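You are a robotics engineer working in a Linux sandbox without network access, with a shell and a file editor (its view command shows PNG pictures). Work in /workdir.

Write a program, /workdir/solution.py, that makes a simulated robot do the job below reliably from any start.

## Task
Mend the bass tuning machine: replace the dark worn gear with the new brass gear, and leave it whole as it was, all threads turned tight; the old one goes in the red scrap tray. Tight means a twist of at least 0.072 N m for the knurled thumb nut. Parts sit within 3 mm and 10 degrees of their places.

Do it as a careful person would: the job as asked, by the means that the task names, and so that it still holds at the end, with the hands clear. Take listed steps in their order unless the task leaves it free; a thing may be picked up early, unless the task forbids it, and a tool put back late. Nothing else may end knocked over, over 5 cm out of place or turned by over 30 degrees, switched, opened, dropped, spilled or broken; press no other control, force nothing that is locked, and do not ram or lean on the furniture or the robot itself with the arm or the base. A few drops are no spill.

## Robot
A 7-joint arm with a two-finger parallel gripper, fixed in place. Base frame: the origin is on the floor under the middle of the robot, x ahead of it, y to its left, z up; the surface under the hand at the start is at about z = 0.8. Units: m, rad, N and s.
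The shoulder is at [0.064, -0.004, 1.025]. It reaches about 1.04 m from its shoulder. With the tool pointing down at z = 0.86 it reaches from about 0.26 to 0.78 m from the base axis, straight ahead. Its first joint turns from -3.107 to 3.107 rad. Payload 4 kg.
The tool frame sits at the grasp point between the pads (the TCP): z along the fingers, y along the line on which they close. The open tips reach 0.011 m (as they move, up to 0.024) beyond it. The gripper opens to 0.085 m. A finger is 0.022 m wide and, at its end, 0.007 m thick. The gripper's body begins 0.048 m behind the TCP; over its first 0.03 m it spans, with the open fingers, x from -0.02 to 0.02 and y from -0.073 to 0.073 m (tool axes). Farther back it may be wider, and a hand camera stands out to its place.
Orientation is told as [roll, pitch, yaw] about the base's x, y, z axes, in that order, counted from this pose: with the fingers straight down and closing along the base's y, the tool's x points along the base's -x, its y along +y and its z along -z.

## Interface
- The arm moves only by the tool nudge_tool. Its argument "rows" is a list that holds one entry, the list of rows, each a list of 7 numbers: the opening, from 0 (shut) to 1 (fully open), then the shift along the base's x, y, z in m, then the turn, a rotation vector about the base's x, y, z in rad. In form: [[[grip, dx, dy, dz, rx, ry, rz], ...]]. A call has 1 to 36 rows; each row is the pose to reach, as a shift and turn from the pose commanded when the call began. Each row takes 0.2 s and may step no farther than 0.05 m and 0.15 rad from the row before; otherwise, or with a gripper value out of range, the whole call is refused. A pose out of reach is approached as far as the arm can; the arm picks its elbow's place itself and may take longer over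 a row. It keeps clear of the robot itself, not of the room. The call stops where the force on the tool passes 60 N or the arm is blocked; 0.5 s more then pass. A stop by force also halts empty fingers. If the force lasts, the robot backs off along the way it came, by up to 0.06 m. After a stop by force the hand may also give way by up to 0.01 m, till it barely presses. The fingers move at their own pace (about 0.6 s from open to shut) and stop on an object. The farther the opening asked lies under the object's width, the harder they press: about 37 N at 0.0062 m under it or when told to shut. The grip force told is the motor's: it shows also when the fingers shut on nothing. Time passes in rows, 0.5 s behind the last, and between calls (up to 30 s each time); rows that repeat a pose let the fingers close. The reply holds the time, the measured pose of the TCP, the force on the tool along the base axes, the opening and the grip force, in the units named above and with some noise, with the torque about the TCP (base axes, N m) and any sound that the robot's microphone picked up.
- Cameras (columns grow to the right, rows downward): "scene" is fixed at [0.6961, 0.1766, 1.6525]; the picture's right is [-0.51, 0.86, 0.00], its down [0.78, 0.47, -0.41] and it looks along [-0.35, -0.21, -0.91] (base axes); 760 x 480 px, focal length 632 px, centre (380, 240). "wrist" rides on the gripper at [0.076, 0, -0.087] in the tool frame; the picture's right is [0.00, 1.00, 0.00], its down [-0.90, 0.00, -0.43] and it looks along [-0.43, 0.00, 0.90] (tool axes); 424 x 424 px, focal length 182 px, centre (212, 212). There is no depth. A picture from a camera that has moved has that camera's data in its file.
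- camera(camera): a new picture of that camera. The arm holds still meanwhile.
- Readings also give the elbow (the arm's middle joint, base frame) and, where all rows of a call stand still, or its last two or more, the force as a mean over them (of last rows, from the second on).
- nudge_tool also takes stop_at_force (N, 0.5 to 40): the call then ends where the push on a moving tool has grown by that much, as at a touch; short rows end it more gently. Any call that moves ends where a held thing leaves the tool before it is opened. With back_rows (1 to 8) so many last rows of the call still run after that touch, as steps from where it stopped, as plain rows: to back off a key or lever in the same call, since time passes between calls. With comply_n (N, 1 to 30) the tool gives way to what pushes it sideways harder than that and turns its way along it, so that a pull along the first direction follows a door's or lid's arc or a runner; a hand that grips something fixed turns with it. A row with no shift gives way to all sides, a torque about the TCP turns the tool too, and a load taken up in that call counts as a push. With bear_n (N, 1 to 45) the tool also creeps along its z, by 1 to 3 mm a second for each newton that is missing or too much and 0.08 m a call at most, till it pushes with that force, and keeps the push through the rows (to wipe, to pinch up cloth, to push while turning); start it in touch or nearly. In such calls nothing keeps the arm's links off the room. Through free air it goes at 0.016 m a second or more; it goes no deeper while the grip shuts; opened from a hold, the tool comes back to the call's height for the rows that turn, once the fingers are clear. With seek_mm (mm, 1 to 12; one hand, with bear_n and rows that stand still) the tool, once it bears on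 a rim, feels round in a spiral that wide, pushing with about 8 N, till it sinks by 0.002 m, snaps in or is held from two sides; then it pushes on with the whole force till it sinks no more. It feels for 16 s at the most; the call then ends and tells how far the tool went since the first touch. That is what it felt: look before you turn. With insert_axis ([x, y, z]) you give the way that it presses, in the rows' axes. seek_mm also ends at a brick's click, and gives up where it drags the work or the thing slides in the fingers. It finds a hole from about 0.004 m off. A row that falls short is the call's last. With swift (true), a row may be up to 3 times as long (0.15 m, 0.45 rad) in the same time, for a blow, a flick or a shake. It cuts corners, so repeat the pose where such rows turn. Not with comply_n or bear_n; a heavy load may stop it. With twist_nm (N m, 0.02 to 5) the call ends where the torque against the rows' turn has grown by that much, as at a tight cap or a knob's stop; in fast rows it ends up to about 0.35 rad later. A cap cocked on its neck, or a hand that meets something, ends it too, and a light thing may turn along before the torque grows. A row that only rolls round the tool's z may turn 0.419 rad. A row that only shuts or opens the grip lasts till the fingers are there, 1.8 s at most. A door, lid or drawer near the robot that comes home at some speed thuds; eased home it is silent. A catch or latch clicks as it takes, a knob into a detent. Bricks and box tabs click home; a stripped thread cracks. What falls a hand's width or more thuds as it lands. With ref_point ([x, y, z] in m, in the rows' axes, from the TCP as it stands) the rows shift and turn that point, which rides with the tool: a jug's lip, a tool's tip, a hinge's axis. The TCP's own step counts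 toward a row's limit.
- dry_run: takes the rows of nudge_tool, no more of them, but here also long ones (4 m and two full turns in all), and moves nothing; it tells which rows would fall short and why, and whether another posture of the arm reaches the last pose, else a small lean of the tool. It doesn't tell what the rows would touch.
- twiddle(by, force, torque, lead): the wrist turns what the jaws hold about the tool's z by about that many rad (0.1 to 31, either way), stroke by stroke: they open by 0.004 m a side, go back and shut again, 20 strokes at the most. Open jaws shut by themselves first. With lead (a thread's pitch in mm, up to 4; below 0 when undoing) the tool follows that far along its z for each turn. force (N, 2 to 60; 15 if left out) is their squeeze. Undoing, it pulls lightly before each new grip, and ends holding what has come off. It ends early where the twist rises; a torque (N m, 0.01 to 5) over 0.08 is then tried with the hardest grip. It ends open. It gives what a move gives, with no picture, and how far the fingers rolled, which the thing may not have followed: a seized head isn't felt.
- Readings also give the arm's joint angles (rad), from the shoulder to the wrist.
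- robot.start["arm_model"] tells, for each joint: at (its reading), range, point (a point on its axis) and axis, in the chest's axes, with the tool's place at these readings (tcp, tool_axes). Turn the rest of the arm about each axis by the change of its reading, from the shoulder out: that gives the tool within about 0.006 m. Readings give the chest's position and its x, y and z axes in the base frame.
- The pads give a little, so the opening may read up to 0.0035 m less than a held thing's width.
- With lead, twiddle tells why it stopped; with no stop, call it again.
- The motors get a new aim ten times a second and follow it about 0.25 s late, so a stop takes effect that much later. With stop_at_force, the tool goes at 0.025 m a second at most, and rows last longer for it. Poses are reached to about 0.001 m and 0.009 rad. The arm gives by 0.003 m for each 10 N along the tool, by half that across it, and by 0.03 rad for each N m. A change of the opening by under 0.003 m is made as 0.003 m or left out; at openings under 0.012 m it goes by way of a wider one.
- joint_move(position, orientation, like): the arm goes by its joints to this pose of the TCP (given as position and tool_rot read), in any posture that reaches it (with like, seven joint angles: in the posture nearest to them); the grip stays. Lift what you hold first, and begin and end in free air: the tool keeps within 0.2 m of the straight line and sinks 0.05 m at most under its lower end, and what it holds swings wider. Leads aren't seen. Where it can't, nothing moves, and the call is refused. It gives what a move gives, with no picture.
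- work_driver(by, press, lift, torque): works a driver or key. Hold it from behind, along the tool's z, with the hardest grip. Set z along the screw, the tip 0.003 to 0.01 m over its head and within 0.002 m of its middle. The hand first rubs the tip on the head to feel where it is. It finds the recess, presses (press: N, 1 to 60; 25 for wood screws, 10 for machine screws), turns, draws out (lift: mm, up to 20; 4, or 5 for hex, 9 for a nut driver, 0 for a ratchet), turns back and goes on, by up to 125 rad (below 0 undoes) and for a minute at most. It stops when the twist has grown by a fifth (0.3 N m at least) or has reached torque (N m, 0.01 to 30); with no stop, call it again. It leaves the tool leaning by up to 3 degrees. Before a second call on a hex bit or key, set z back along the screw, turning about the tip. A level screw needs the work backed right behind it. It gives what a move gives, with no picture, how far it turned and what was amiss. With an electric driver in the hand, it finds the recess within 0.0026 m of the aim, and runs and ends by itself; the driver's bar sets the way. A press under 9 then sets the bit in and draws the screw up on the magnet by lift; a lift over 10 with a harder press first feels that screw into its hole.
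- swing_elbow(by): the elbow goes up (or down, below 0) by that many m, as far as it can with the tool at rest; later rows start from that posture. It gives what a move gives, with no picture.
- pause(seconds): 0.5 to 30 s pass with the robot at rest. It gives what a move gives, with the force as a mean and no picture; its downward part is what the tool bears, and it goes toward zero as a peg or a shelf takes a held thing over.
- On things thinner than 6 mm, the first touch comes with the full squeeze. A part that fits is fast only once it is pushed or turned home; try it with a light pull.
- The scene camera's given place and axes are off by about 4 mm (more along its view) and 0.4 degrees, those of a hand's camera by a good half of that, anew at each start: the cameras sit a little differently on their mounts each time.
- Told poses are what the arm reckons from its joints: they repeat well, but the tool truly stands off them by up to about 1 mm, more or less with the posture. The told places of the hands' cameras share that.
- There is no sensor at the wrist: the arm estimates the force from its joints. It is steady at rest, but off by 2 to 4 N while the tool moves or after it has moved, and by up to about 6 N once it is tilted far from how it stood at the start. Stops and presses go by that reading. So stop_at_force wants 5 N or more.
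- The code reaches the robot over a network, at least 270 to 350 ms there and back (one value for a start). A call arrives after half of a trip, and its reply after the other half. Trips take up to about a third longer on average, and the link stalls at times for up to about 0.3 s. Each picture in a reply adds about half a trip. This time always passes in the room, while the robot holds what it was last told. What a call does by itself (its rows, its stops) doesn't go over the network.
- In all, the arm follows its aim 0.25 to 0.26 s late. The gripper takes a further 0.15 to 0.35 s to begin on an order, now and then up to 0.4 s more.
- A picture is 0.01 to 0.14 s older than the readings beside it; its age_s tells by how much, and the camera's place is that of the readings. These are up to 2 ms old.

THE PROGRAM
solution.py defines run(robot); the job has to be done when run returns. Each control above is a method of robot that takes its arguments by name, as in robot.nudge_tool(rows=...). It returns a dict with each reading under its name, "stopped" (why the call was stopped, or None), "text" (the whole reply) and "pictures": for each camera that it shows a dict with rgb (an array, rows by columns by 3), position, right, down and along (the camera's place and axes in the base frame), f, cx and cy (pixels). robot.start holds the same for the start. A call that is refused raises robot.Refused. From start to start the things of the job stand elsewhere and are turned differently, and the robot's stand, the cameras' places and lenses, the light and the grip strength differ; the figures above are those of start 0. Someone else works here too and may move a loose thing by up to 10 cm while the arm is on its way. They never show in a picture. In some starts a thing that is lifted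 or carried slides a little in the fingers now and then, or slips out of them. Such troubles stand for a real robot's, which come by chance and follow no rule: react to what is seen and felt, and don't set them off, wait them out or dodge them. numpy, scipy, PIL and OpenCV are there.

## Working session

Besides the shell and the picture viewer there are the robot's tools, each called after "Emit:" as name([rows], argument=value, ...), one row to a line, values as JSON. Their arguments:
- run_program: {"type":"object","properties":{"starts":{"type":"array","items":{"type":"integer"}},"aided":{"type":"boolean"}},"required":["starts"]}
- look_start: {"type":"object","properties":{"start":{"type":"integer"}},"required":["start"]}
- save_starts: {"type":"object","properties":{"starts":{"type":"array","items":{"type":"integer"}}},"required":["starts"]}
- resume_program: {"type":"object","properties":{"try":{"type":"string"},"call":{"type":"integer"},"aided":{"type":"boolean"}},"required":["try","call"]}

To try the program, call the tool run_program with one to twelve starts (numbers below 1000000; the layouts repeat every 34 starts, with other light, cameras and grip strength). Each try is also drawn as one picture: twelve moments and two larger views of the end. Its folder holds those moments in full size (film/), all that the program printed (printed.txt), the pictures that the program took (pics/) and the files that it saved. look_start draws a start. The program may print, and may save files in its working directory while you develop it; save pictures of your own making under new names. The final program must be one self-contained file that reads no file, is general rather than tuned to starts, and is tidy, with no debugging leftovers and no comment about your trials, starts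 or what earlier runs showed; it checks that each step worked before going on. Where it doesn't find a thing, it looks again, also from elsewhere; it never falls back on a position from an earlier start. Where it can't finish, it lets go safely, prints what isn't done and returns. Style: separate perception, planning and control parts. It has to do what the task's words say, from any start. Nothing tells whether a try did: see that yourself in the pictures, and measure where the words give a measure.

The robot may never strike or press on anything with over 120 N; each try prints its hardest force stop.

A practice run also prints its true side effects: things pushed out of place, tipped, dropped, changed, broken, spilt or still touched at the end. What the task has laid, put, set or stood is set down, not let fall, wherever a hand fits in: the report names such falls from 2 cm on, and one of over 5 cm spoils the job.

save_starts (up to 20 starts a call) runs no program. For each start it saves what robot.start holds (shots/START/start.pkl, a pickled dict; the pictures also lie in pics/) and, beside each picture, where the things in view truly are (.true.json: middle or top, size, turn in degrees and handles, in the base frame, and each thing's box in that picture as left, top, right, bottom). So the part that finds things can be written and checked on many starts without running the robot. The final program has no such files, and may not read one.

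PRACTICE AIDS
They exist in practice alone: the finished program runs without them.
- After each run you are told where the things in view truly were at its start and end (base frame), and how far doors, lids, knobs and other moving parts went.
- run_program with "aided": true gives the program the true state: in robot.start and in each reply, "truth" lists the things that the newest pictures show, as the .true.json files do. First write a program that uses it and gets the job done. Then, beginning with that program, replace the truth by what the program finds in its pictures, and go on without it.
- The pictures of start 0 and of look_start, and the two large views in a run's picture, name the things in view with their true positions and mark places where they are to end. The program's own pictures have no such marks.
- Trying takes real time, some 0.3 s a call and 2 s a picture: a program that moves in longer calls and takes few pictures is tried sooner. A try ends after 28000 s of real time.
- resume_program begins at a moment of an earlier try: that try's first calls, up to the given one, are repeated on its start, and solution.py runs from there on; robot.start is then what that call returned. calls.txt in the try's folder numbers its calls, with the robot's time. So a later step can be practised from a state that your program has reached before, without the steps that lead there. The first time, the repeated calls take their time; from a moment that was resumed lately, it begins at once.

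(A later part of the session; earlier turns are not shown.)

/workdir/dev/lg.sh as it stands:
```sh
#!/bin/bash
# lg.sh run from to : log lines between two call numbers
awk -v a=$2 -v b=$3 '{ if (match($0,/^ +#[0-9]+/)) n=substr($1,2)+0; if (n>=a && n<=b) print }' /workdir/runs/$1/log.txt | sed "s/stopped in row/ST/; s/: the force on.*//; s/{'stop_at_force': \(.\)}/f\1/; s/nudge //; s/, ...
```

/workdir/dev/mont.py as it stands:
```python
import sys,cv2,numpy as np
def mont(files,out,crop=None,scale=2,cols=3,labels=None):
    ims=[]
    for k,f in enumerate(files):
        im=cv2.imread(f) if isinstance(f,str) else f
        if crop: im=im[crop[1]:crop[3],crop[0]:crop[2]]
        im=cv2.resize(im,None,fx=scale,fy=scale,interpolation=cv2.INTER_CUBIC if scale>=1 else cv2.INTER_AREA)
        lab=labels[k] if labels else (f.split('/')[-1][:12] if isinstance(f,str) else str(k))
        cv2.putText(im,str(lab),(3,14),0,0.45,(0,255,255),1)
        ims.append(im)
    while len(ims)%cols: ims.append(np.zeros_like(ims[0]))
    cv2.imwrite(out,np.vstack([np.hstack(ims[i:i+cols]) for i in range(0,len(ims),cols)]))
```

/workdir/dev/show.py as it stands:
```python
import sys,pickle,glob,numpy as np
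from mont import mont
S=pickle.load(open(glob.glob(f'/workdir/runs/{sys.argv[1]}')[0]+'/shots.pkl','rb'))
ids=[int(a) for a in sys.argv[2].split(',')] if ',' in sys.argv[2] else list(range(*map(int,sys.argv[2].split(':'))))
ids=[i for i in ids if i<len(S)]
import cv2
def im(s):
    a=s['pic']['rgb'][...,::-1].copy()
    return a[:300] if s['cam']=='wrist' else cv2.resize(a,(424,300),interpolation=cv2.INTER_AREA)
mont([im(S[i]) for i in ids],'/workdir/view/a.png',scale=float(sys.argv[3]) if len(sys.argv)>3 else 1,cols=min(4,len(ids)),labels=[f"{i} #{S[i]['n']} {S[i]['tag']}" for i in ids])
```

Emit:
run_program(starts=[8,9,12,13,15,16,17,18,19,20,26,31], aided=true)

```text
start 8: the program ran to its end; ended at 721 s after 171 calls; force stops 0; side effects: none; picture: runs/018_start8/film.png
truly, at the start (base frame, m): new brass gear middle [0.555, -0.119, 0.805], turned -30.0 degrees; knurled thumb nut middle [0.665, -0.08, 0.864], turned -90.0 degrees; dark worn gear middle [0.665, -0.08, 0.848], turned -90.0 degrees; scrap top [0.677, 0.195, 0.804], turned -79.0 degrees
truly, at the end (base frame, m): new brass gear middle [0.665, -0.08, 0.848], turned -2.0 degrees; white thrust washer middle [0.665, -0.08, 0.856], turned -70.0 degrees; knurled thumb nut middle [0.665, -0.08, 0.864], turned -103.0 degrees; dark worn gear middle [0.675, 0.205, 0.808], turned -90.0 degrees; scrap top [0.677, 0.195, 0.804], turned -79.0 degrees; second tuning peg middle [0.748, 0.051, 0.833], turned to -0.0 degrees (shut 0.0, open 360.0); first tuning peg middle [0.748, 0.085, 0.833], turned to -0.0 degrees (shut 0.0, open 360.0); black test probe middle [0.795, -0.12, 0.806], turned -90.0 degrees; red test probe middle [0.795, -0.2, 0.806], turned -90.0 degrees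; red scrap tray middle [0.677, 0.195, 0.81], turned -79.0 degrees; nine volt battery middle [0.748, -0.3, 0.808], turned -180.0 degrees; sixth tuning peg middle [0.852, 0.017, 0.833], turned to 0.0 degrees (shut 0.0, open 360.0); fifth tuning peg middle [0.852, 0.051, 0.833], turned to 0.0 degrees (shut 0.0, open 360.0); fourth tuning peg middle [0.852, 0.085, 0.833], turned to 0.0 degrees (shut 0.0, open 360.0); cork-faced neck rest middle [0.8, 0.2, 0.818], turned -90.0 degrees
truly, parts that move: third tuning peg turns from 0 (shut) to 360 (open) degrees: -0 at the start, -0 to -0 on the way, -0 at the end; second tuning peg turns from 0 (shut) to 360 (open) degrees: -0 at the start, -0 to -0 on the way, -0 at the end; first tuning peg turns from 0 (shut) to 360 (open) degrees: -0 at the start, -0 to -0 on the way, -0 at the end; sixth tuning peg turns from 0 (shut) to 360 (open) degrees: 0 at the start, 0 to 0 on the way, 0 at the end; fifth tuning peg turns from 0 (shut) to 360 (open) degrees: 0 at the start, 0 to 0 on the way, 0 at the end; fourth tuning peg turns from 0 (shut) to 360 (open) degrees: 0 at the start, 0 to 0 on the way, 0 at the end; third string post turns from 0 (shut) to 360 (open) degrees: -0 at the start, -0 to -0 on the way, -0 at the end; first string post turns from 0 (shut) to 360 (open) degrees: -0 at the start, -0 to -0 on the way, -0 at the end
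Done: the brass gear is in, the nut is tight and the worn gear lies in the tray.

start 9: the program ran to its end; ended at 695 s after 169 calls; force stops 0; side effects: none; picture: runs/018_start9/film.png
truly, at the start (base frame, m): new brass gear middle [0.636, -0.105, 0.805], turned -130.0 degrees; white thrust washer middle [0.665, 0.02, 0.856], turned -90.0 degrees; knurled thumb nut middle [0.665, 0.02, 0.864], turned -90.0 degrees; dark worn gear middle [0.665, 0.02, 0.848], turned -90.0 degrees; scrap top [0.714, 0.163, 0.804], turned -59.0 degrees; nine volt battery middle [0.748, -0.2, 0.808], turned -180.0 degrees; white index card middle [0.73, -0.34, 0.8], turned -90.0 degrees
truly, at the end (base frame, m): new brass gear middle [0.665, 0.02, 0.848], turned 179.0 degrees; white thrust washer middle [0.665, 0.02, 0.856], turned -101.0 degrees; knurled thumb nut middle [0.665, 0.02, 0.864], turned -5.0 degrees; dark worn gear middle [0.703, 0.174, 0.808], turned -90.0 degrees; scrap top [0.714, 0.163, 0.804], turned -59.0 degrees; third tuning peg middle [0.748, 0.117, 0.833], turned to -0.0 degrees (shut 0.0, open 360.0); red scrap tray middle [0.714, 0.163, 0.81], turned -59.0 degrees; second tuning peg middle [0.748, 0.151, 0.833], turned to -0.0 degrees (shut 0.0, open 360.0); first tuning peg middle [0.748, 0.185, 0.833], turned to -0.0 degrees (shut 0.0, open 360.0); black test probe middle [0.795, -0.02, 0.806], turned -90.0 degrees; red test probe middle [0.795, -0.1, 0.806], turned -90.0 degrees; nine volt battery middle [0.748, -0.2, 0.808], turned -180.0 degrees; sixth tuning peg middle [0.852, 0.117, 0.833], turned to 0.0 degrees (shut 0.0, open 360.0); fifth tuning peg middle [0.852, 0.151, 0.833], turned to 0.0 degrees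 (shut 0.0, open 360.0); fourth tuning peg middle [0.852, 0.185, 0.833], turned to 0.0 degrees (shut 0.0, open 360.0); cork-faced neck rest middle [0.8, 0.3, 0.818], turned -90.0 degrees
truly, parts that move: third tuning peg turns from 0 (shut) to 360 (open) degrees: -0 at the start, -0 to -0 on the way, -0 at the end; second tuning peg turns from 0 (shut) to 360 (open) degrees: -0 at the start, -0 to -0 on the way, -0 at the end; first tuning peg turns from 0 (shut) to 360 (open) degrees: -0 at the start, -0 to -0 on the way, -0 at the end; sixth tuning peg turns from 0 (shut) to 360 (open) degrees: 0 at the start, 0 to 0 on the way, 0 at the end; fifth tuning peg turns from 0 (shut) to 360 (open) degrees: 0 at the start, 0 to 0 on the way, 0 at the end; fourth tuning peg turns from 0 (shut) to 360 (open) degrees: 0 at the start, 0 to 0 on the way, 0 at the end; third string post turns from 0 (shut) to 360 (open) degrees: -0 at the start, -0 to -0 on the way, -0 at the end; second string post turns from 0 (shut) to 360 (open) degrees: -0 at the start, -0 to -0 on the way, -0 at the end
Done: the brass gear is in, the nut is tight and the worn gear lies in the tray.

start 12: the program ran to its end; ended at 749 s after 186 calls; force stops 0; side effects: none; picture: runs/018_start12/film.png
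truly, at the start (base frame, m): new brass gear middle [0.505, -0.035, 0.805], turned -133.0 degrees; knurled thumb nut middle [0.615, 0.02, 0.864], turned -90.0 degrees; dark worn gear middle [0.615, 0.02, 0.848], turned -90.0 degrees; scrap top [0.634, 0.247, 0.804], turned -69.0 degrees; nine volt battery middle [0.698, -0.2, 0.808], turned 180.0 degrees; white index card middle [0.68, -0.34, 0.8], turned -90.0 degrees
truly, at the end (base frame, m): new brass gear middle [0.615, 0.02, 0.848], turned -94.0 degrees; white thrust washer middle [0.615, 0.02, 0.856], turned -110.0 degrees; knurled thumb nut middle [0.615, 0.02, 0.864], turned -172.0 degrees; dark worn gear middle [0.637, 0.238, 0.808], turned -89.0 degrees; scrap top [0.634, 0.247, 0.804], turned -69.0 degrees; third tuning peg middle [0.698, 0.117, 0.833], turned to -0.0 degrees (shut 0.0, open 360.0); second tuning peg middle [0.698, 0.151, 0.833], turned to -0.0 degrees (shut 0.0, open 360.0); first tuning peg middle [0.698, 0.185, 0.833], turned to -0.0 degrees (shut 0.0, open 360.0); red scrap tray middle [0.634, 0.247, 0.81], turned -69.0 degrees; black test probe middle [0.745, -0.02, 0.806], turned -90.0 degrees; red test probe middle [0.745, -0.1, 0.806], turned -90.0 degrees; nine volt battery middle [0.698, -0.2, 0.808], turned 180.0 degrees; sixth tuning peg middle [0.802, 0.117, 0.833], turned to 0.0 degrees (shut 0.0, open 360.0); fifth tuning peg middle [0.802, 0.151, 0.833], turned to 0.0 degrees (shut 0.0, open 360.0); fourth tuning peg middle [0.802, 0.185, 0.833], turned to 0.0 degrees (shut 0.0, open 360.0); cork-faced neck rest middle [0.75, 0.3, 0.818], turned -90.0 degrees
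truly, parts that move: third tuning peg turns from 0 (shut) to 360 (open) degrees: -0 at the start, -0 to -0 on the way, -0 at the end; second tuning peg turns from 0 (shut) to 360 (open) degrees: -0 at the start, -0 to -0 on the way, -0 at the end; first tuning peg turns from 0 (shut) to 360 (open) degrees: -0 at the start, -0 to -0 on the way, -0 at the end; sixth tuning peg turns from 0 (shut) to 360 (open) degrees: 0 at the start, 0 to 0 on the way, 0 at the end; fifth tuning peg turns from 0 (shut) to 360 (open) degrees: 0 at the start, 0 to 0 on the way, 0 at the end; fourth tuning peg turns from 0 (shut) to 360 (open) degrees: 0 at the start, 0 to 0 on the way, 0 at the end; third string post turns from 0 (shut) to 360 (open) degrees: -0 at the start, -0 to -0 on the way, -0 at the end; second string post turns from 0 (shut) to 360 (open) degrees: -0 at the start, -0 to -0 on the way, -0 at the end
Done: the brass gear is in, the nut is tight and the worn gear lies in the tray.

start 13: the program ran to its end; ended at 38 s after 19 calls; force stops 0; side effects: none; picture: runs/018_start13/film.png
truly, at the start (base frame, m): new brass gear middle [0.568, 0.02, 0.805], turned 0.0 degrees; knurled thumb nut middle [0.665, 0.02, 0.864], turned -90.0 degrees; dark worn gear middle [0.665, 0.02, 0.848], turned -90.0 degrees; scrap top [0.673, 0.164, 0.804], turned -111.0 degrees
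truly, at the end (base frame, m): new brass gear middle [0.568, 0.02, 0.805], turned 0.0 degrees; white thrust washer middle [0.665, 0.02, 0.856], turned -90.0 degrees; knurled thumb nut middle [0.665, 0.02, 0.864], turned -90.0 degrees; dark worn gear middle [0.665, 0.02, 0.848], turned -90.0 degrees; scrap top [0.673, 0.164, 0.804], turned -111.0 degrees; nine volt battery middle [0.748, -0.2, 0.808], turned 180.0 degrees; red test probe middle [0.795, -0.1, 0.806], turned -90.0 degrees; black test probe middle [0.795, -0.02, 0.806], turned -90.0 degrees; third tuning peg middle [0.748, 0.117, 0.833], turned to -0.0 degrees (shut 0.0, open 360.0); white index card middle [0.73, -0.34, 0.8], turned -90.0 degrees; red scrap tray middle [0.673, 0.164, 0.81], turned -111.0 degrees; second tuning peg middle [0.748, 0.151, 0.833], turned to -0.0 degrees (shut 0.0, open 360.0); first tuning peg middle [0.748, 0.185, 0.833], turned to -0.0 degrees (shut 0.0, open 360.0); sixth tuning peg middle [0.852, 0.117, 0.833], turned to 0.0 degrees (shut 0.0, open 360.0); fourth string post middle [0.821, 0.185, 0.857], turned to 0.0 degrees (shut 0.0, open 360.0); fifth tuning peg middle [0.852, 0.151, 0.833], turned to 0.0 degrees (shut 0.0, open 360.0)
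truly, parts that move: third tuning peg turns from 0 (shut) to 360 (open) degrees: -0 at the start, -0 to -0 on the way, -0 at the end; second tuning peg turns from 0 (shut) to 360 (open) degrees: -0 at the start, -0 to -0 on the way, -0 at the end; first tuning peg turns from 0 (shut) to 360 (open) degrees: -0 at the start, -0 to -0 on the way, -0 at the end; sixth tuning peg turns from 0 (shut) to 360 (open) degrees: 0 at the start, 0 to 0 on the way, 0 at the end; fourth string post turns from 0 (shut) to 360 (open) degrees: 0 at the start, 0 to 0 on the way, 0 at the end; fifth tuning peg turns from 0 (shut) to 360 (open) degrees: 0 at the start, 0 to 0 on the way, 0 at the end; fourth tuning peg turns from 0 (shut) to 360 (open) degrees: 0 at the start, 0 to 0 on the way, 0 at the end; third string post turns from 0 (shut) to 360 (open) degrees: -0 at the start, -0 to -0 on the way, -0 at the end
Stopped: the arm did not get to [0.658 0.448 0.912]: None. Not done: find the brass gear and the scrap tray; take off the thumb nut; take off the washer; put the worn gear in the scrap tray; fit the brass gear; fit the washer; fit the thumb nut and turn it tight.
The hand could not be taken clear: the arm did not get to [0.515 0.02  1.019]: None.

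start 15: the program ran to its end; ended at 745 s after 192 calls; force stops 0; side effects: none; picture: runs/018_start15/film.png
truly, at the start (base frame, m): new brass gear middle [0.63, -0.267, 0.805], turned 136.0 degrees; white thrust washer middle [0.715, -0.18, 0.856], turned -90.0 degrees; knurled thumb nut middle [0.715, -0.18, 0.864], turned -90.0 degrees; dark worn gear middle [0.715, -0.18, 0.848], turned -90.0 degrees; scrap top [0.706, 0.001, 0.804], turned -59.0 degrees; red scrap tray middle [0.706, 0.001, 0.81], turned -59.0 degrees; first tuning peg middle [0.798, -0.015, 0.833], turned to -0.0 degrees (shut 0.0, open 360.0); second tuning peg middle [0.798, -0.049, 0.833], turned to -0.0 degrees (shut 0.0, open 360.0); cork-faced neck rest middle [0.85, 0.1, 0.818], turned -90.0 degrees; third tuning peg middle [0.798, -0.083, 0.833], turned to -0.0 degrees (shut 0.0, open 360.0)
truly, at the end (base frame, m): new brass gear middle [0.715, -0.181, 0.848], turned 179.0 degrees; white thrust washer middle [0.715, -0.181, 0.856], turned -45.0 degrees; knurled thumb nut middle [0.715, -0.18, 0.864], turned -4.0 degrees; dark worn gear middle [0.708, 0.001, 0.808], turned -90.0 degrees; scrap top [0.706, 0.001, 0.804], turned -59.0 degrees; third tuning peg middle [0.798, -0.083, 0.833], turned to -0.0 degrees (shut 0.0, open 360.0); red scrap tray middle [0.706, 0.001, 0.81], turned -59.0 degrees; second tuning peg middle [0.798, -0.049, 0.833], turned to -0.0 degrees (shut 0.0, open 360.0); first tuning peg middle [0.798, -0.015, 0.833], turned to -0.0 degrees (shut 0.0, open 360.0); black test probe middle [0.845, -0.22, 0.806], turned -90.0 degrees; red test probe middle [0.845, -0.3, 0.806], turned -90.0 degrees; nine volt battery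 middle [0.798, -0.4, 0.808], turned 180.0 degrees; sixth tuning peg middle [0.902, -0.083, 0.833], turned to 0.0 degrees (shut 0.0, open 360.0); fifth tuning peg middle [0.902, -0.049, 0.833], turned to 0.0 degrees (shut 0.0, open 360.0); fourth tuning peg middle [0.902, -0.015, 0.833], turned to 0.0 degrees (shut 0.0, open 360.0); cork-faced neck rest middle [0.85, 0.1, 0.818], turned -90.0 degrees
truly, parts that move: first tuning peg turns from 0 (shut) to 360 (open) degrees: -0 at the start, -0 to -0 on the way, -0 at the end; second tuning peg turns from 0 (shut) to 360 (open) degrees: -0 at the start, -0 to -0 on the way, -0 at the end; third tuning peg turns from 0 (shut) to 360 (open) degrees: -0 at the start, -0 to -0 on the way, -0 at the end; sixth tuning peg turns from 0 (shut) to 360 (open) degrees: 0 at the start, 0 to 0 on the way, 0 at the end; fifth tuning peg turns from 0 (shut) to 360 (open) degrees: 0 at the start, 0 to 0 on the way, 0 at the end; fourth tuning peg turns from 0 (shut) to 360 (open) degrees: 0 at the start, 0 to 0 on the way, 0 at the end; first string post turns from 0 (shut) to 360 (open) degrees: -0 at the start, -0 to -0 on the way, -0 at the end; sixth string post turns from 0 (shut) to 360 (open) degrees: 0 at the start, 0 to 0 on the way, 0 at the end
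Done: the brass gear is in, the nut is tight and the worn gear lies in the tray.

start 16: the program ran to its end; ended at 710 s after 172 calls; force stops 0; side effects: none; picture: runs/018_start16/film.png
truly, at the start (base frame, m): new brass gear middle [0.454, -0.352, 0.805], turned 137.0 degrees; knurled thumb nut middle [0.565, -0.13, 0.864], turned -90.0 degrees; dark worn gear middle [0.565, -0.13, 0.848], turned -90.0 degrees; scrap top [0.582, 0.052, 0.804], turned -105.0 degrees; third tuning peg middle [0.648, -0.033, 0.833], turned to -0.0 degrees (shut 0.0, open 360.0); second tuning peg middle [0.648, 0.001, 0.833], turned to -0.0 degrees (shut 0.0, open 360.0); red scrap tray middle [0.582, 0.052, 0.81], turned -105.0 degrees; first tuning peg middle [0.648, 0.035, 0.833], turned to -0.0 degrees (shut 0.0, open 360.0)
truly, at the end (base frame, m): new brass gear middle [0.565, -0.13, 0.848], turned 177.0 degrees; white thrust washer middle [0.565, -0.13, 0.856], turned -86.0 degrees; knurled thumb nut middle [0.565, -0.13, 0.864], turned -95.0 degrees; dark worn gear middle [0.583, 0.054, 0.808], turned -79.0 degrees; scrap top [0.582, 0.052, 0.804], turned -105.0 degrees; third tuning peg middle [0.648, -0.033, 0.833], turned to -0.0 degrees (shut 0.0, open 360.0); second tuning peg middle [0.648, 0.001, 0.833], turned to -0.0 degrees (shut 0.0, open 360.0); red scrap tray middle [0.582, 0.052, 0.81], turned -105.0 degrees; first tuning peg middle [0.648, 0.035, 0.833], turned to -0.0 degrees (shut 0.0, open 360.0); black test probe middle [0.695, -0.17, 0.806], turned -90.0 degrees; red test probe middle [0.695, -0.25, 0.806], turned -90.0 degrees; nine volt battery middle [0.648, -0.35, 0.808], turned 180.0 degrees; sixth tuning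 peg middle [0.752, -0.033, 0.833], turned to 0.0 degrees (shut 0.0, open 360.0); fifth tuning peg middle [0.752, 0.001, 0.833], turned to 0.0 degrees (shut 0.0, open 360.0); fourth tuning peg middle [0.752, 0.035, 0.833], turned to 0.0 degrees (shut 0.0, open 360.0); cork-faced neck rest middle [0.7, 0.15, 0.818], turned -90.0 degrees
truly, parts that move: third tuning peg turns from 0 (shut) to 360 (open) degrees: -0 at the start, -0 to -0 on the way, -0 at the end; second tuning peg turns from 0 (shut) to 360 (open) degrees: -0 at the start, -0 to -0 on the way, -0 at the end; first tuning peg turns from 0 (shut) to 360 (open) degrees: -0 at the start, -0 to -0 on the way, -0 at the end; sixth tuning peg turns from 0 (shut) to 360 (open) degrees: 0 at the start, 0 to 0 on the way, 0 at the end; fifth tuning peg turns from 0 (shut) to 360 (open) degrees: 0 at the start, 0 to 0 on the way, 0 at the end; fourth tuning peg turns from 0 (shut) to 360 (open) degrees: 0 at the start, 0 to 0 on the way, 0 at the end; first string post turns from 0 (shut) to 360 (open) degrees: -0 at the start, -0 to -0 on the way, -0 at the end; sixth string post turns from 0 (shut) to 360 (open) degrees: 0 at the start, 0 to 0 on the way, 0 at the end
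Done: the brass gear is in, the nut is tight and the worn gear lies in the tray.

start 17: the program ran to its end; ended at 707 s after 179 calls; force stops 0; side effects: none; picture: runs/018_start17/film.png
truly, at the start (base frame, m): new brass gear middle [0.522, -0.298, 0.805], turned -7.0 degrees; knurled thumb nut middle [0.615, -0.08, 0.864], turned -90.0 degrees; dark worn gear middle [0.615, -0.08, 0.848], turned -90.0 degrees; scrap top [0.658, 0.063, 0.804], turned -58.0 degrees
truly, at the end (base frame, m): new brass gear middle [0.615, -0.081, 0.848], turned 0.0 degrees; white thrust washer middle [0.615, -0.08, 0.856], turned -90.0 degrees; knurled thumb nut middle [0.615, -0.08, 0.864], turned 30.0 degrees; dark worn gear middle [0.65, 0.071, 0.808], turned -89.0 degrees; scrap top [0.658, 0.063, 0.804], turned -58.0 degrees; third tuning peg middle [0.698, 0.017, 0.833], turned to -0.0 degrees (shut 0.0, open 360.0); red scrap tray middle [0.658, 0.063, 0.81], turned -58.0 degrees; second tuning peg middle [0.698, 0.051, 0.833], turned to -0.0 degrees (shut 0.0, open 360.0); first tuning peg middle [0.698, 0.085, 0.833], turned to -0.0 degrees (shut 0.0, open 360.0); black test probe middle [0.745, -0.12, 0.806], turned -90.0 degrees; red test probe middle [0.745, -0.2, 0.806], turned -90.0 degrees; nine volt battery middle [0.698, -0.3, 0.808], turned 180.0 degrees; sixth tuning peg middle [0.802, 0.017, 0.833], turned to 0.0 degrees (shut 0.0, open 360.0); fifth tuning peg middle [0.802, 0.051, 0.833], turned to 0.0 degrees (shut 0.0, open 360.0); fourth tuning peg middle [0.802, 0.085, 0.833], turned to 0.0 degrees (shut 0.0, open 360.0)
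truly, parts that move: third tuning peg turns from 0 (shut) to 360 (open) degrees: -0 at the start, -0 to -0 on the way, -0 at the end; second tuning peg turns from 0 (shut) to 360 (open) degrees: -0 at the start, -0 to -0 on the way, -0 at the end; first tuning peg turns from 0 (shut) to 360 (open) degrees: -0 at the start, -0 to -0 on the way, -0 at the end; sixth tuning peg turns from 0 (shut) to 360 (open) degrees: 0 at the start, 0 to 0 on the way, 0 at the end; fifth tuning peg turns from 0 (shut) to 360 (open) degrees: 0 at the start, 0 to 0 on the way, 0 at the end; fourth tuning peg turns from 0 (shut) to 360 (open) degrees: 0 at the start, 0 to 0 on the way, 0 at the end; third string post turns from 0 (shut) to 360 (open) degrees: -0 at the start, -0 to -0 on the way, -0 at the end; sixth string post turns from 0 (shut) to 360 (open) degrees: 0 at the start, 0 to 0 on the way, 0 at the end
Done: the brass gear is in, the nut is tight and the worn gear lies in the tray.

start 18: the program ran to its end; ended at 745 s after 186 calls; force stops 0; side effects: none; picture: runs/018_start18/film.png
truly, at the start (base frame, m): new brass gear middle [0.452, -0.262, 0.805], turned -180.0 degrees; knurled thumb nut middle [0.615, -0.08, 0.864], turned -90.0 degrees; dark worn gear middle [0.615, -0.08, 0.848], turned -90.0 degrees; scrap top [0.7, 0.05, 0.804], turned -108.0 degrees; nine volt battery middle [0.698, -0.3, 0.808], turned -180.0 degrees; red test probe middle [0.745, -0.2, 0.806], turned -90.0 degrees; third tuning peg middle [0.698, 0.017, 0.833], turned to -0.0 degrees (shut 0.0, open 360.0); black test probe middle [0.745, -0.12, 0.806], turned -90.0 degrees
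truly, at the end (base frame, m): new brass gear middle [0.615, -0.08, 0.848], turned 178.0 degrees; white thrust washer middle [0.615, -0.08, 0.856], turned -70.0 degrees; knurled thumb nut middle [0.615, -0.08, 0.864], turned -125.0 degrees; dark worn gear middle [0.674, 0.031, 0.808], turned -103.0 degrees; scrap top [0.7, 0.05, 0.804], turned -108.0 degrees; third tuning peg middle [0.698, 0.017, 0.833], turned to -0.0 degrees (shut 0.0, open 360.0); second tuning peg middle [0.698, 0.051, 0.833], turned to -0.0 degrees (shut 0.0, open 360.0); first tuning peg middle [0.698, 0.085, 0.833], turned to -0.0 degrees (shut 0.0, open 360.0); red scrap tray middle [0.7, 0.05, 0.81], turned -108.0 degrees; black test probe middle [0.745, -0.12, 0.806], turned -90.0 degrees; red test probe middle [0.745, -0.2, 0.806], turned -90.0 degrees; nine volt battery middle [0.698, -0.3, 0.808], turned -180.0 degrees; sixth tuning peg middle [0.802, 0.017, 0.833], turned to 0.0 degrees (shut 0.0, open 360.0); fifth tuning peg middle [0.802, 0.051, 0.833], turned to 0.0 degrees (shut 0.0, open 360.0); fourth tuning peg middle [0.802, 0.085, 0.833], turned to 0.0 degrees (shut 0.0, open 360.0); cork-faced neck rest middle [0.75, 0.2, 0.818], turned -90.0 degrees
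truly, parts that move: third tuning peg turns from 0 (shut) to 360 (open) degrees: -0 at the start, -0 to -0 on the way, -0 at the end; second tuning peg turns from 0 (shut) to 360 (open) degrees: -0 at the start, -0 to -0 on the way, -0 at the end; first tuning peg turns from 0 (shut) to 360 (open) degrees: -0 at the start, -0 to -0 on the way, -0 at the end; sixth tuning peg turns from 0 (shut) to 360 (open) degrees: 0 at the start, 0 to 0 on the way, 0 at the end; fifth tuning peg turns from 0 (shut) to 360 (open) degrees: 0 at the start, 0 to 0 on the way, 0 at the end; fourth tuning peg turns from 0 (shut) to 360 (open) degrees: 0 at the start, 0 to 0 on the way, 0 at the end; third string post turns from 0 (shut) to 360 (open) degrees: -0 at the start, -0 to -0 on the way, -0 at the end; sixth string post turns from 0 (shut) to 360 (open) degrees: 0 at the start, 0 to 0 on the way, 0 at the end
Done: the brass gear is in, the nut is tight and the worn gear lies in the tray.

start 19: the program ran to its end; ended at 1270 s after 208 calls; force stops 0; side effects: none; picture: runs/018_start19/film.png
truly, at the start (base frame, m): new brass gear middle [0.628, 0.012, 0.805], turned -177.0 degrees; white thrust washer middle [0.715, 0.02, 0.856], turned -90.0 degrees; knurled thumb nut middle [0.715, 0.02, 0.864], turned -90.0 degrees; dark worn gear middle [0.715, 0.02, 0.848], turned -90.0 degrees; scrap top [0.704, 0.186, 0.804], turned -72.0 degrees
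truly, at the end (base frame, m): new brass gear middle [0.715, 0.02, 0.849], turned 172.0 degrees; white thrust washer middle [0.715, 0.02, 0.856], turned 170.0 degrees; knurled thumb nut middle [0.715, 0.02, 0.864], turned -104.0 degrees; dark worn gear middle [0.705, 0.185, 0.808], turned -90.0 degrees; scrap top [0.704, 0.186, 0.804], turned -72.0 degrees; red scrap tray middle [0.704, 0.186, 0.81], turned -72.0 degrees; third tuning peg middle [0.798, 0.117, 0.833], turned to -0.0 degrees (shut 0.0, open 360.0); second tuning peg middle [0.798, 0.151, 0.833], turned to -0.0 degrees (shut 0.0, open 360.0); first tuning peg middle [0.798, 0.185, 0.833], turned to -0.0 degrees (shut 0.0, open 360.0); black test probe middle [0.845, -0.02, 0.806], turned -90.0 degrees; red test probe middle [0.845, -0.1, 0.806], turned -90.0 degrees; nine volt battery middle [0.798, -0.2, 0.808], turned -180.0 degrees; sixth tuning peg middle [0.902, 0.117, 0.833], turned to 0.0 degrees (shut 0.0, open 360.0); fifth tuning peg middle [0.902, 0.151, 0.833], turned to 0.0 degrees (shut 0.0, open 360.0); fourth tuning peg middle [0.902, 0.185, 0.833], turned to 0.0 degrees (shut 0.0, open 360.0); cork-faced neck rest middle [0.85, 0.3, 0.818], turned -90.0 degrees
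truly, parts that move: third tuning peg turns from 0 (shut) to 360 (open) degrees: -0 at the start, -0 to -0 on the way, -0 at the end; second tuning peg turns from 0 (shut) to 360 (open) degrees: -0 at the start, -0 to -0 on the way, -0 at the end; first tuning peg turns from 0 (shut) to 360 (open) degrees: -0 at the start, -0 to -0 on the way, -0 at the end; sixth tuning peg turns from 0 (shut) to 360 (open) degrees: 0 at the start, 0 to 0 on the way, 0 at the end; fifth tuning peg turns from 0 (shut) to 360 (open) degrees: 0 at the start, 0 to 0 on the way, 0 at the end; fourth tuning peg turns from 0 (shut) to 360 (open) degrees: 0 at the start, 0 to 0 on the way, 0 at the end; third string post turns from 0 (shut) to 360 (open) degrees: -0 at the start, -0 to -0 on the way, -0 at the end; second string post turns from 0 (shut) to 360 (open) degrees: -0 at the start, -0 to -0 on the way, -0 at the end
Stopped: the thumb nut does not get tight. Not done: fit the thumb nut and turn it tight.

start 20: the program ran to its end; ended at 731 s after 168 calls; force stops 0; side effects: none; picture: runs/018_start20/film.png
truly, at the start (base frame, m): new brass gear middle [0.538, -0.124, 0.805], turned 10.0 degrees; knurled thumb nut middle [0.665, -0.03, 0.864], turned -90.0 degrees; dark worn gear middle [0.665, -0.03, 0.848], turned -90.0 degrees; scrap top [0.652, 0.259, 0.804], turned -90.0 degrees
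truly, at the end (base frame, m): new brass gear middle [0.665, -0.03, 0.848], turned -1.0 degrees; white thrust washer middle [0.665, -0.03, 0.856], turned -96.0 degrees; knurled thumb nut middle [0.665, -0.03, 0.864], turned -103.0 degrees; dark worn gear middle [0.653, 0.261, 0.808], turned -84.0 degrees; scrap top [0.652, 0.259, 0.804], turned -90.0 degrees; third tuning peg middle [0.748, 0.067, 0.833], turned to -0.0 degrees (shut 0.0, open 360.0); second tuning peg middle [0.748, 0.101, 0.833], turned to -0.0 degrees (shut 0.0, open 360.0); first tuning peg middle [0.748, 0.135, 0.833], turned to -0.0 degrees (shut 0.0, open 360.0); black test probe middle [0.795, -0.07, 0.806], turned -90.0 degrees; red test probe middle [0.795, -0.15, 0.806], turned -90.0 degrees; red scrap tray middle [0.652, 0.259, 0.81], turned -90.0 degrees; nine volt battery middle [0.748, -0.25, 0.808], turned 180.0 degrees; cork-faced neck rest middle [0.8, 0.25, 0.818], turned -90.0 degrees
truly, parts that move: third tuning peg turns from 0 (shut) to 360 (open) degrees: -0 at the start, -0 to -0 on the way, -0 at the end; second tuning peg turns from 0 (shut) to 360 (open) degrees: -0 at the start, -0 to -0 on the way, -0 at the end; first tuning peg turns from 0 (shut) to 360 (open) degrees: -0 at the start, -0 to -0 on the way, -0 at the end; third string post turns from 0 (shut) to 360 (open) degrees: -0 at the start, -0 to -0 on the way, -0 at the end; second string post turns from 0 (shut) to 360 (open) degrees: -0 at the start, -0 to -0 on the way, -0 at the end; sixth string post turns from 0 (shut) to 360 (open) degrees: 0 at the start, 0 to 0 on the way, 0 at the end; fifth string post turns from 0 (shut) to 360 (open) degrees: 0 at the start, 0 to 0 on the way, 0 at the end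; sixth tuning peg turns from 0 (shut) to 360 (open) degrees: 0 at the start, 0 to 0 on the way, 0 at the end
Done: the brass gear is in, the nut is tight and the worn gear lies in the tray.

start 26: the program ran to its end; ended at 701 s after 172 calls; force stops 0; side effects: none; picture: runs/018_start26/film.png
truly, at the start (base frame, m): new brass gear middle [0.357, 0.49, 0.805], turned -131.0 degrees; white thrust washer middle [0.18, 0.565, 0.856], turned 0.0 degrees; knurled thumb nut middle [0.18, 0.565, 0.864], turned 0.0 degrees; dark worn gear middle [0.18, 0.565, 0.848], turned 0.0 degrees; scrap top [0.033, 0.647, 0.804], turned 20.0 degrees; second tuning peg middle [0.049, 0.648, 0.833], turned to -0.0 degrees (shut 0.0, open 360.0); third tuning peg middle [0.083, 0.648, 0.833], turned to -0.0 degrees (shut 0.0, open 360.0); first tuning peg middle [0.015, 0.648, 0.833], turned to -0.0 degrees (shut 0.0, open 360.0); red scrap tray middle [0.033, 0.647, 0.81], turned 20.0 degrees; fourth string post middle [0.015, 0.721, 0.857], turned to 0.0 degrees (shut 0.0, open 360.0); fifth tuning peg middle [0.049, 0.752, 0.833], turned to 0.0 degrees (shut 0.0, open 360.0); sixth tuning peg middle [0.083, 0.752, 0.833], turned to 0.0 degrees (shut 0.0, open 360.0); fourth tuning peg middle [0.015, 0.752, 0.833], turned to 0.0 degrees (shut 0.0, open 360.0); cork-faced neck rest middle [-0.1, 0.7, 0.818], turned 0.0 degrees; black test probe middle [0.22, 0.695, 0.806], turned 0.0 degrees
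truly, at the end (base frame, m): new brass gear middle [0.18, 0.565, 0.848], turned -90.0 degrees; white thrust washer middle [0.18, 0.565, 0.856], turned 3.0 degrees; knurled thumb nut middle [0.18, 0.565, 0.864], turned 0.0 degrees; dark worn gear middle [0.009, 0.617, 0.808], turned 0.0 degrees; scrap top [0.033, 0.647, 0.804], turned 20.0 degrees; third tuning peg middle [0.083, 0.648, 0.833], turned to -0.0 degrees (shut 0.0, open 360.0); second tuning peg middle [0.049, 0.648, 0.833], turned to -0.0 degrees (shut 0.0, open 360.0); first tuning peg middle [0.015, 0.648, 0.833], turned to -0.0 degrees (shut 0.0, open 360.0); red scrap tray middle [0.033, 0.647, 0.81], turned 20.0 degrees; black test probe middle [0.22, 0.695, 0.806], turned 0.0 degrees; red test probe middle [0.3, 0.695, 0.806], turned 0.0 degrees; fourth string post middle [0.015, 0.721, 0.857], turned to 0.0 degrees (shut 0.0, open 360.0); sixth tuning peg middle [0.083, 0.752, 0.833], turned to 0.0 degrees (shut 0.0, open 360.0); fifth tuning peg middle [0.049, 0.752, 0.833], turned to 0.0 degrees (shut 0.0, open 360.0); fourth tuning peg middle [0.015, 0.752, 0.833], turned to 0.0 degrees (shut 0.0, open 360.0); cork-faced neck rest middle [-0.1, 0.7, 0.818], turned 0.0 degrees
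truly, parts that move: second tuning peg turns from 0 (shut) to 360 (open) degrees: -0 at the start, -0 to -0 on the way, -0 at the end; third tuning peg turns from 0 (shut) to 360 (open) degrees: -0 at the start, -0 to -0 on the way, -0 at the end; first tuning peg turns from 0 (shut) to 360 (open) degrees: -0 at the start, -0 to -0 on the way, -0 at the end; fourth string post turns from 0 (shut) to 360 (open) degrees: 0 at the start, 0 to 0 on the way, 0 at the end; fifth tuning peg turns from 0 (shut) to 360 (open) degrees: 0 at the start, 0 to 0 on the way, 0 at the end; sixth tuning peg turns from 0 (shut) to 360 (open) degrees: 0 at the start, 0 to 0 on the way, 0 at the end; fourth tuning peg turns from 0 (shut) to 360 (open) degrees: 0 at the start, 0 to 0 on the way, 0 at the end; first string post turns from 0 (shut) to 360 (open) degrees: -0 at the start, -0 to -0 on the way, -0 at the end
Done: the brass gear is in, the nut is tight and the worn gear lies in the tray.

start 31: the program ran to its end; ended at 760 s after 198 calls; force stops 0; side effects: none; picture: runs/018_start31/film.png
truly, at the start (base frame, m): new brass gear middle [0.469, -0.403, 0.805], turned -171.0 degrees; white thrust washer middle [0.615, -0.18, 0.856], turned -90.0 degrees; knurled thumb nut middle [0.615, -0.18, 0.864], turned -90.0 degrees; dark worn gear middle [0.615, -0.18, 0.848], turned -90.0 degrees; scrap top [0.685, -0.025, 0.804], turned -57.0 degrees
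truly, at the end (base frame, m): new brass gear middle [0.615, -0.18, 0.848], turned -93.0 degrees; white thrust washer middle [0.615, -0.18, 0.856], turned -66.0 degrees; knurled thumb nut middle [0.615, -0.18, 0.864], turned -87.0 degrees; dark worn gear middle [0.669, -0.013, 0.808], turned -159.0 degrees; scrap top [0.685, -0.025, 0.804], turned -57.0 degrees; third tuning peg middle [0.698, -0.083, 0.833], turned to -0.0 degrees (shut 0.0, open 360.0); second tuning peg middle [0.698, -0.049, 0.833], turned to -0.0 degrees (shut 0.0, open 360.0); first tuning peg middle [0.698, -0.015, 0.833], turned to -0.0 degrees (shut 0.0, open 360.0); red scrap tray middle [0.685, -0.025, 0.81], turned -57.0 degrees; black test probe middle [0.745, -0.22, 0.806], turned -90.0 degrees; red test probe middle [0.745, -0.3, 0.806], turned -90.0 degrees; fourth string post middle [0.771, -0.015, 0.857], turned to 0.0 degrees (shut 0.0, open 360.0); sixth tuning peg middle [0.802, -0.083, 0.833], turned to 0.0 degrees (shut 0.0, open 360.0); fifth tuning peg middle [0.802, -0.049, 0.833], turned to 0.0 degrees (shut 0.0, open 360.0); fourth tuning peg middle [0.802, -0.015, 0.833], turned to 0.0 degrees (shut 0.0, open 360.0); cork-faced neck rest middle [0.75, 0.1, 0.818], turned -90.0 degrees
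truly, parts that move: third tuning peg turns from 0 (shut) to 360 (open) degrees: -0 at the start, -0 to -0 on the way, -0 at the end; second tuning peg turns from 0 (shut) to 360 (open) degrees: -0 at the start, -0 to -0 on the way, -0 at the end; first tuning peg turns from 0 (shut) to 360 (open) degrees: -0 at the start, -0 to -0 on the way, -0 at the end; fourth string post turns from 0 (shut) to 360 (open) degrees: 0 at the start, 0 to 0 on the way, 0 at the end; sixth tuning peg turns from 0 (shut) to 360 (open) degrees: 0 at the start, 0 to 0 on the way, 0 at the end; fifth tuning peg turns from 0 (shut) to 360 (open) degrees: 0 at the start, 0 to 0 on the way, 0 at the end; fourth tuning peg turns from 0 (shut) to 360 (open) degrees: 0 at the start, 0 to 0 on the way, 0 at the end; second string post turns from 0 (shut) to 360 (open) degrees: -0 at the start, -0 to -0 on the way, -0 at the end
Done: the brass gear is in, the nut is tight and the worn gear lies in the tray.
```

```bash
cd /workdir; python dev/sm.py 018
```

```text
Traceback (most recent call last):
  File "/workdir/dev/sm.py", line 37, in <module>
    print(r[14:],v,'picks',t.count('= plan_grasp'),'trays',t.count('= plan_scrap'),'feel',*[f for f in fs if min(abs(f-x) for x in(44,53,59,70))>0.7],'|',*ev)
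                           ^^^^^^^
AttributeError: 'dict' object has no attribute 'count'
```

```bash
cd /workdir; sed -i "s/t.count('= plan_grasp')/''.join(L).count('= plan_grasp')/; s/t.count('= plan_scrap')/''.join(L).count('= plan_scrap')/" dev/sm.py; python dev/sm.py 018; dev/lg.sh 018_start13 11 30 200; grep twidd runs/018_start19/log.txt | tail -11 | cut -c1-12,70-250
```

```text
018_start8 END gear-2 old10/808 picks 3 trays 1 feel | h(0.9,0.3) h(0.7,-0.2) h(0.5,0.1) h(1.1,-0.7) h(0.2,0.3) h(-0.1,0.0)
018_start9 END gear-1 old15/808 picks 3 trays 1 feel | h(0.8,0.1) h(1.2,-0.4) h(0.7,0.7) h(1.7,1.4) h(0.3,0.6) h(0.2,0.5)
018_start12 END gear-4 old9/808 picks 4 trays 1 feel | SLIP#35off [nut] drop#35 h(0.4,-0.3) h(1.0,-0.1) h(0.6,-0.1) h(0.3,-0.2) h(0.8,-0.2) h(0.3,-0.2) h(0.2,-0.7)
018_start13 END BAD-new brass[-97.   0. -43.]/0 gear+0 old144/848 picks 0 trays 0 feel 69.2 | !! find_tray Failure('the arm did not get to [0.658 0.448 0.912]: None') !! take_stock Failure('the arm did not get to [0.658 0.448 0.912]: None') !! stand_clear Failure('the arm did not get to [0.515 0.02  1.019]: None')
018_start15 END gear-1 old2/808 picks 4 trays 1 feel | h(0.9,0.3) h(-2.8,0.1) NOSLIDE#96 h(1.7,0.3) h(1.9,-0.7) h(0.5,-0.3) h(0.9,0.6) h(0.4,0.1) h(0.7,0.3)
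018_start16 END gear-3 old2/808 picks 3 trays 1 feel | h(1.6,-0.9) h(1.0,0.1) h(0.0,-0.9) h(0.4,-0.4) h(0.4,-0.4) h(0.7,-0.0)
018_start17 END gear+0 old11/808 picks 4 trays 1 feel | h(1.4,-0.1) h(1.8,-0.1) h(-0.6,-0.3) h(-0.1,-0.3) h(0.3,0.4) h(0.7,0.2)
018_start18 END gear-2 old32/808 picks 3 trays 1 feel 70.8 | SLIP#70off [worn] drop#70 h(0.8,0.2) h(1.4,-0.3) h(0.2,-0.4) h(0.8,-0.1) h(0.6,0.1) h(1.3,0.2)
018_start19 END BAD-thumb nut[ 0.  0. -1.]/180 gear-8 old1/808 picks 5 trays 1 feel | SLIP#36off [nut] drop#36 h(0.3,0.2) h(1.4,0.4) h(1.7,-0.0) h(-0.4,0.6) h(0.9,0.5) h(-0.1,0.5) h(0.4,0.5) !! tighten_nut Failure('the thumb nut does not get tight') !! fit Failure('the thumb nut does not get tight')
018_start20 END gear-1 old2/808 picks 3 trays 1 feel | h(0.8,-0.2) h(0.9,-0.5) h(0.5,-0.5) h(0.4,-1.1) h(0.6,-0.5) h(1.2,-0.4)
018_start26 END gear+0 old38/808 picks 3 trays 1 feel | h(0.5,0.1) h(0.3,0.5) h(0.7,0.3) h(1.0,0.1) h(-0.1,-0.0) h(0.5,0.1)
018_start31 END gear-3 old20/808 picks 5 trays 1 feel | SLIP#73off [worn] drop#73 h(-4.8,0.4) h(1.3,-0.1) h(1.5,-0.9) h(0.3,-0.3) h(1.6,-0.2) h(-0.1,-0.2) h(0.6,-0.6)
    #11 f5 t 24.2 [0.664,0.0192,0.8929] [-0.002,0.0,3.138] F [1.0,0.6,1.7] w 0.0116 0.0  ST 9
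    #12 f5 t 25.9 [0.664,0.0194,0.8929] [-0.002,0.0,3.138] F [1.1,0.8,1.7] w 0.0116 0.4  ST 4
  = feel_stack 0.0692
  = measure_machine [M([0.6646 0.0191] -0.2 0.7992) [ 0.0001  0.0014  0.0016 -0.0004 -0.0007 -0.0009] 1.0000]
  = confirm_machine True
> take_stock []
>> find_tray []
    #13 SHOT4 scene old[0.665,0.02,0.848]/-90/0 new[0.568,0.02,0.805]/0/0 nut[0.665,0.02,0.864]/-90/0 tray[0.673,0.164,0.81]/-111/0
  = spot_trays [[0.8506 0.4691] [0.7336 0.4481] [0.6346 0.1391]]
    #14  t 28.1 [0.6642,0.0189,0.9041] [-0.002,0.002,3.138] F [2.0,1.9,-0.8] w 0.0116 0.0   
    #15  t 30.9 [0.6975,0.2133,0.9076] [-0.045,0.07,3.138] F [1.5,0.8,-1.2] w 0.0116 0.1   
    #16  t 32.0 [0.6973,0.2143,0.9077] [-0.054,0.066,3.13] F [0.5,0.7,-0.8] w 0.0116 0.1   
!! find_tray Failure('the arm did not get to [0.658 0.448 0.912]: None')
!! take_stock Failure('the arm did not get to [0.658 0.448 0.912]: None')
> stand_clear []
    #17  t 35.7 [0.5445,-0.1561,1.0154] [0.052,-0.065,-3.107] F [0.5,1.5,-0.9] w 0.0848 0.0   
    #18  t 37.1 [0.5363,-0.1125,1.0172] [0.057,-0.066,-3.109] F [0.6,1.3,-3.1] w 0.0848 0.0   
!! stand_clear Failure('the arm did not get to [0.515 0.02  1.019]: None')
    #19 SHOT5 wrist old[0.665,0.02,0.848]/-90/0 new[0.568,0.02,0.805]/0/0 washer[0.665,0.02,0.856]/-90/0 nut[0.665,0.02,0.864]/-90/0 tray[0.673,0.164,0.81]/-111/0
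    #33 twid6, 0.0195, 0.8955] [-0.003, 0.007, -0.178] F [0.0, -0.1, -1.5] w 0.0179 30.2 -12.566 it has come off its thread and is still held 
    #185 twi t 611.6 [0.715, 0.0201, 0.8836] [-0.002, -0.002, 0.206] F [0.9, 1.1, -1.4] w 0.026 0.1 14.312  
    #187 twi t 683.6 [0.7155, 0.02, 0.886] [-0.009, -0.007, 0.2] F [-0.5, 1.3, -2.2] w 0.026 0.1 15.708  
    #189 twi t 755.5 [0.7152, 0.0203, 0.8863] [-0.005, -0.007, 0.197] F [0.2, 0.8, -1.8] w 0.026 0.0 15.708  
    #191 twi t 827.5 [0.7145, 0.0203, 0.8865] [-0.007, -0.007, 0.192] F [3.3, 2.2, -1.3] w 0.026 0.2 15.708  
    #193 twi t 899.5 [0.7153, 0.0195, 0.8871] [0.016, -0.009, 0.194] F [1.4, 1.0, -2.2] w 0.026 0.0 15.708  
    #195 twi t 972.0 [0.7147, 0.0191, 0.8863] [0.0, -0.012, 0.185] F [0.7, 1.5, -1.6] w 0.026 0.1 15.708  
    #197 twi t 1044.3 [0.7153, 0.0195, 0.8865] [0.005, -0.007, 0.187] F [0.7, 1.0, -3.0] w 0.026 0.1 15.708  
    #199 twi t 1116.8 [0.7162, 0.0196, 0.8864] [-0.007, -0.005, 0.187] F [2.0, 0.7, -0.1] w 0.026 0.0 15.708  
    #201 twi t 1188.4 [0.7142, 0.0201, 0.8874] [-0.005, -0.009, 0.188] F [1.9, 1.7, -0.9] w 0.026 0.1 15.708  
    #203 twi t 1260.8 [0.715, 0.0196, 0.8862] [0.005, 0.003, 0.18] F [0.1, 2.0, -0.4] w 0.026 0.1 15.708  
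```

```bash
cd /workdir; dev/lg.sh 018_start19 33 44 230 | grep -v '^>\|spot_\|measure_'; dev/lg.sh 018_start19 176 186 230; python dev/show.py 018_start19 8:12 1.5; grep -n 'SHOT' runs/018_start19/log.txt | cut -c1-24 | tr '\n' ' '
```

```text
    #33 twidd {'by': -25.0,'lead': -0.8,'force': 20} t 264.9 [0.7156,0.0195,0.8955] [-0.003,0.007,-0.178] F [0.0,-0.1,-1.5] w 0.0179 30.2 -12.566 it has come off its thread and is still held 
    #34  t 266.6 [0.7155,0.0195,0.8953] [-0.003,0.009,-0.178] F [-0.1,-0.1,-1.6] w 0.0179 30.4   
    #35  t 268.0 [0.715,0.0195,0.9048] [-0.001,0.007,-0.178] F [-0.6,-0.8,-2.8] w 0.0179 30.3   
    #36  t 271.6 [0.601,0.0195,0.9057] [-0.002,-0.002,-1.995] F [0.5,1.4,-1.0] w 0.0 24.2  ST 14: the held thing left the tool; the commanded pose is 
!! park Dropped()
    #37 pause {'seconds': 1.5} t 273.9 [0.6009,0.0196,0.9057] [-0.003,-0.002,-1.995] F [0.4,2.1,-1.2] w 0.0 24.1   
    #38  t 276.1 [0.6009,0.0196,0.9057] [-0.003,-0.002,-1.995] F [0.4,2.2,-1.2] w 0.0288 0.0   
    #39  t 278.6 [0.5253,0.0167,0.9056] [-0.005,0.002,-3.105] F [0.4,1.7,0.3] w 0.0288 0.1   
    #40 SHOT9 wrist old[0.715,0.02,0.849]/-90/0 new[0.628,0.012,0.805]/-177/0 washer[0.715,0.02,0.856]/-89/0 nut[0.548,0.059,0.805]/-96/180 tray[0.704,0.186,0.81]/-72/0
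    #41  t 280.4 [0.4724,0.0485,0.9044] [-0.003,0.002,-3.025] F [0.5,2.8,-0.6] w 0.0288 0.0   
    #42 SHOT10 wrist old[0.715,0.02,0.849]/-90/0 new[0.628,0.012,0.805]/-177/0 washer[0.715,0.02,0.856]/-89/0 nut[0.548,0.059,0.805]/-96/180 tray[0.704,0.186,0.81]/-72/0
  = find_loose [S([0.5474 0.0582 0.8112] 0 1.00)]
  = plan_grasp G(P([0.5474 0.0582 0.8254] 3.26 [ 0. -0.]) True)
    #43  t 282.4 [0.5473,0.0578,0.9044] [-0.001,-0.002,-3.027] F [-0.5,1.1,-1.5] w 0.0288 0.1   
    #44  t 283.7 [0.5474,0.0576,0.8655] [-0.001,0.0,-3.025] F [-0.9,0.9,-2.0] w 0.0288 0.0   
    #176  t 529.4 [0.6744,0.0202,0.9044] [0.0,0.0,3.142] F [2.1,1.4,-0.6] w 0.0177 29.6   
>>> see_held [thumb nut]
    #177 SHOT32 wrist old[0.705,0.185,0.808]/-90/0 new[0.715,0.02,0.849]/179/0 washer[0.715,0.02,0.856]/-112/0 nut[0.675,0.02,0.886]/-98/180 tray[0.704,0.186,0.81]/-72/0
  = spot_rings [S([0.6744 0.0182 0.8902] 0 0.68)]
  = measure_ring S([0.674  0.0197 0.8902] 0 0.68)
  = see_held [[0.0004 0.0005] -0.0004]
    #178  t 532.6 [0.7148,0.019,0.9023] [0.0,-0.001,-1.937] F [0.4,1.3,-1.7] w 0.0179 30.0   
    #179 f6 t 536.3 [0.7148,0.0198,0.8837] [0.002,-0.001,-1.939] F [1.0,2.8,-0.7] w 0.0179 30.0  ST 14
    #180 f6 t 537.9 [0.7148,0.0198,0.8837] [0.0,-0.001,-1.939] F [1.0,2.9,-0.7] w 0.0179 29.7  ST 4
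>>> start_thread []
    #181 {'bear_n': 6,'seek_mm': 3} t 543.7 [0.7143,0.0193,0.8838] [0.018,0.005,-1.941] F [2.4,3.2,-2.1] w 0.0179 30.0  ST 2: it sank and bears again,or is held from two sides;  
    #182 {'bear_n': 5} t 548.1 [0.7142,0.0202,0.883] [-0.003,-0.002,1.943] F [1.6,0.9,4.3] w 0.0168 29.4   
    #183 f8 t 550.0 [0.7144,0.0201,0.8844] [-0.002,-0.002,1.943] F [4.8,1.9,-2.1] w 0.0168 30.0   
    #184 {'bear_n': 3} t 551.6 [0.7144,0.0198,0.8829] [-0.005,-0.002,1.944] F [2.0,1.8,3.1] w 0.0168 29.9   
  = start_thread True
  = slide_on True
>> tighten_nut []
    #185 twidd {'by': 25.0,'lead': 0.8,'force': 20,'torque': 0.17} t 611.6 [0.715,0.0201,0.8836] [-0.002,-0.002,0.206] F [0.9,1.1,-1.4] w 0.026 0.1 14.312  
    #186  t 612.7 [0.715,0.019,0.886] [-0.002,-0.004,0.206] F [0.7,1.1,-1.6] w 0.026 0.0   
2:    #1 SHOT0 scene old 7:    #4 SHOT1 wrist old 10:    #6 SHOT2 wrist ol 12:    #8 SHOT3 wrist ol 25:    #13 SHOT4 scene o 29:    #16 SHOT5 wrist o 33:    #17 SHOT6 scene o 36:    #19 SHOT7 wrist o 39:    #21 SHOT8 wrist o 71:    #40 SHOT9 wrist o 74:    #42 SHOT10 wrist  82:    #46 SHOT11 wrist  90:    #51 SHOT12 wrist  98:    #55 SHOT13 wrist  122:    #73 SHOT14 wrist 147:    #91 SHOT15 wrist 153:    #94 SHOT16 wrist 162:    #101 SHOT17 wris 171:    #103 SHOT18 wris 179:    #107 SHOT19 wris 185:    #111 SHOT20 wris 188:    #113 SHOT21 wris 196:    #117 SHOT22 wris 204:    #122 SHOT23 wris 213:    #126 SHOT24 wris 235:    #139 SHOT25 wris 243:    #143 SHOT26 wris 251:    #148 SHOT27 wris 260:    #152 SHOT28 wris 281:    #164 SHOT29 wris 289:    #168 SHOT30 wris 297:    #173 SHOT31 wris 306:    #177 SHOT32 wris 347:    #208 SHOT33 wris 
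```

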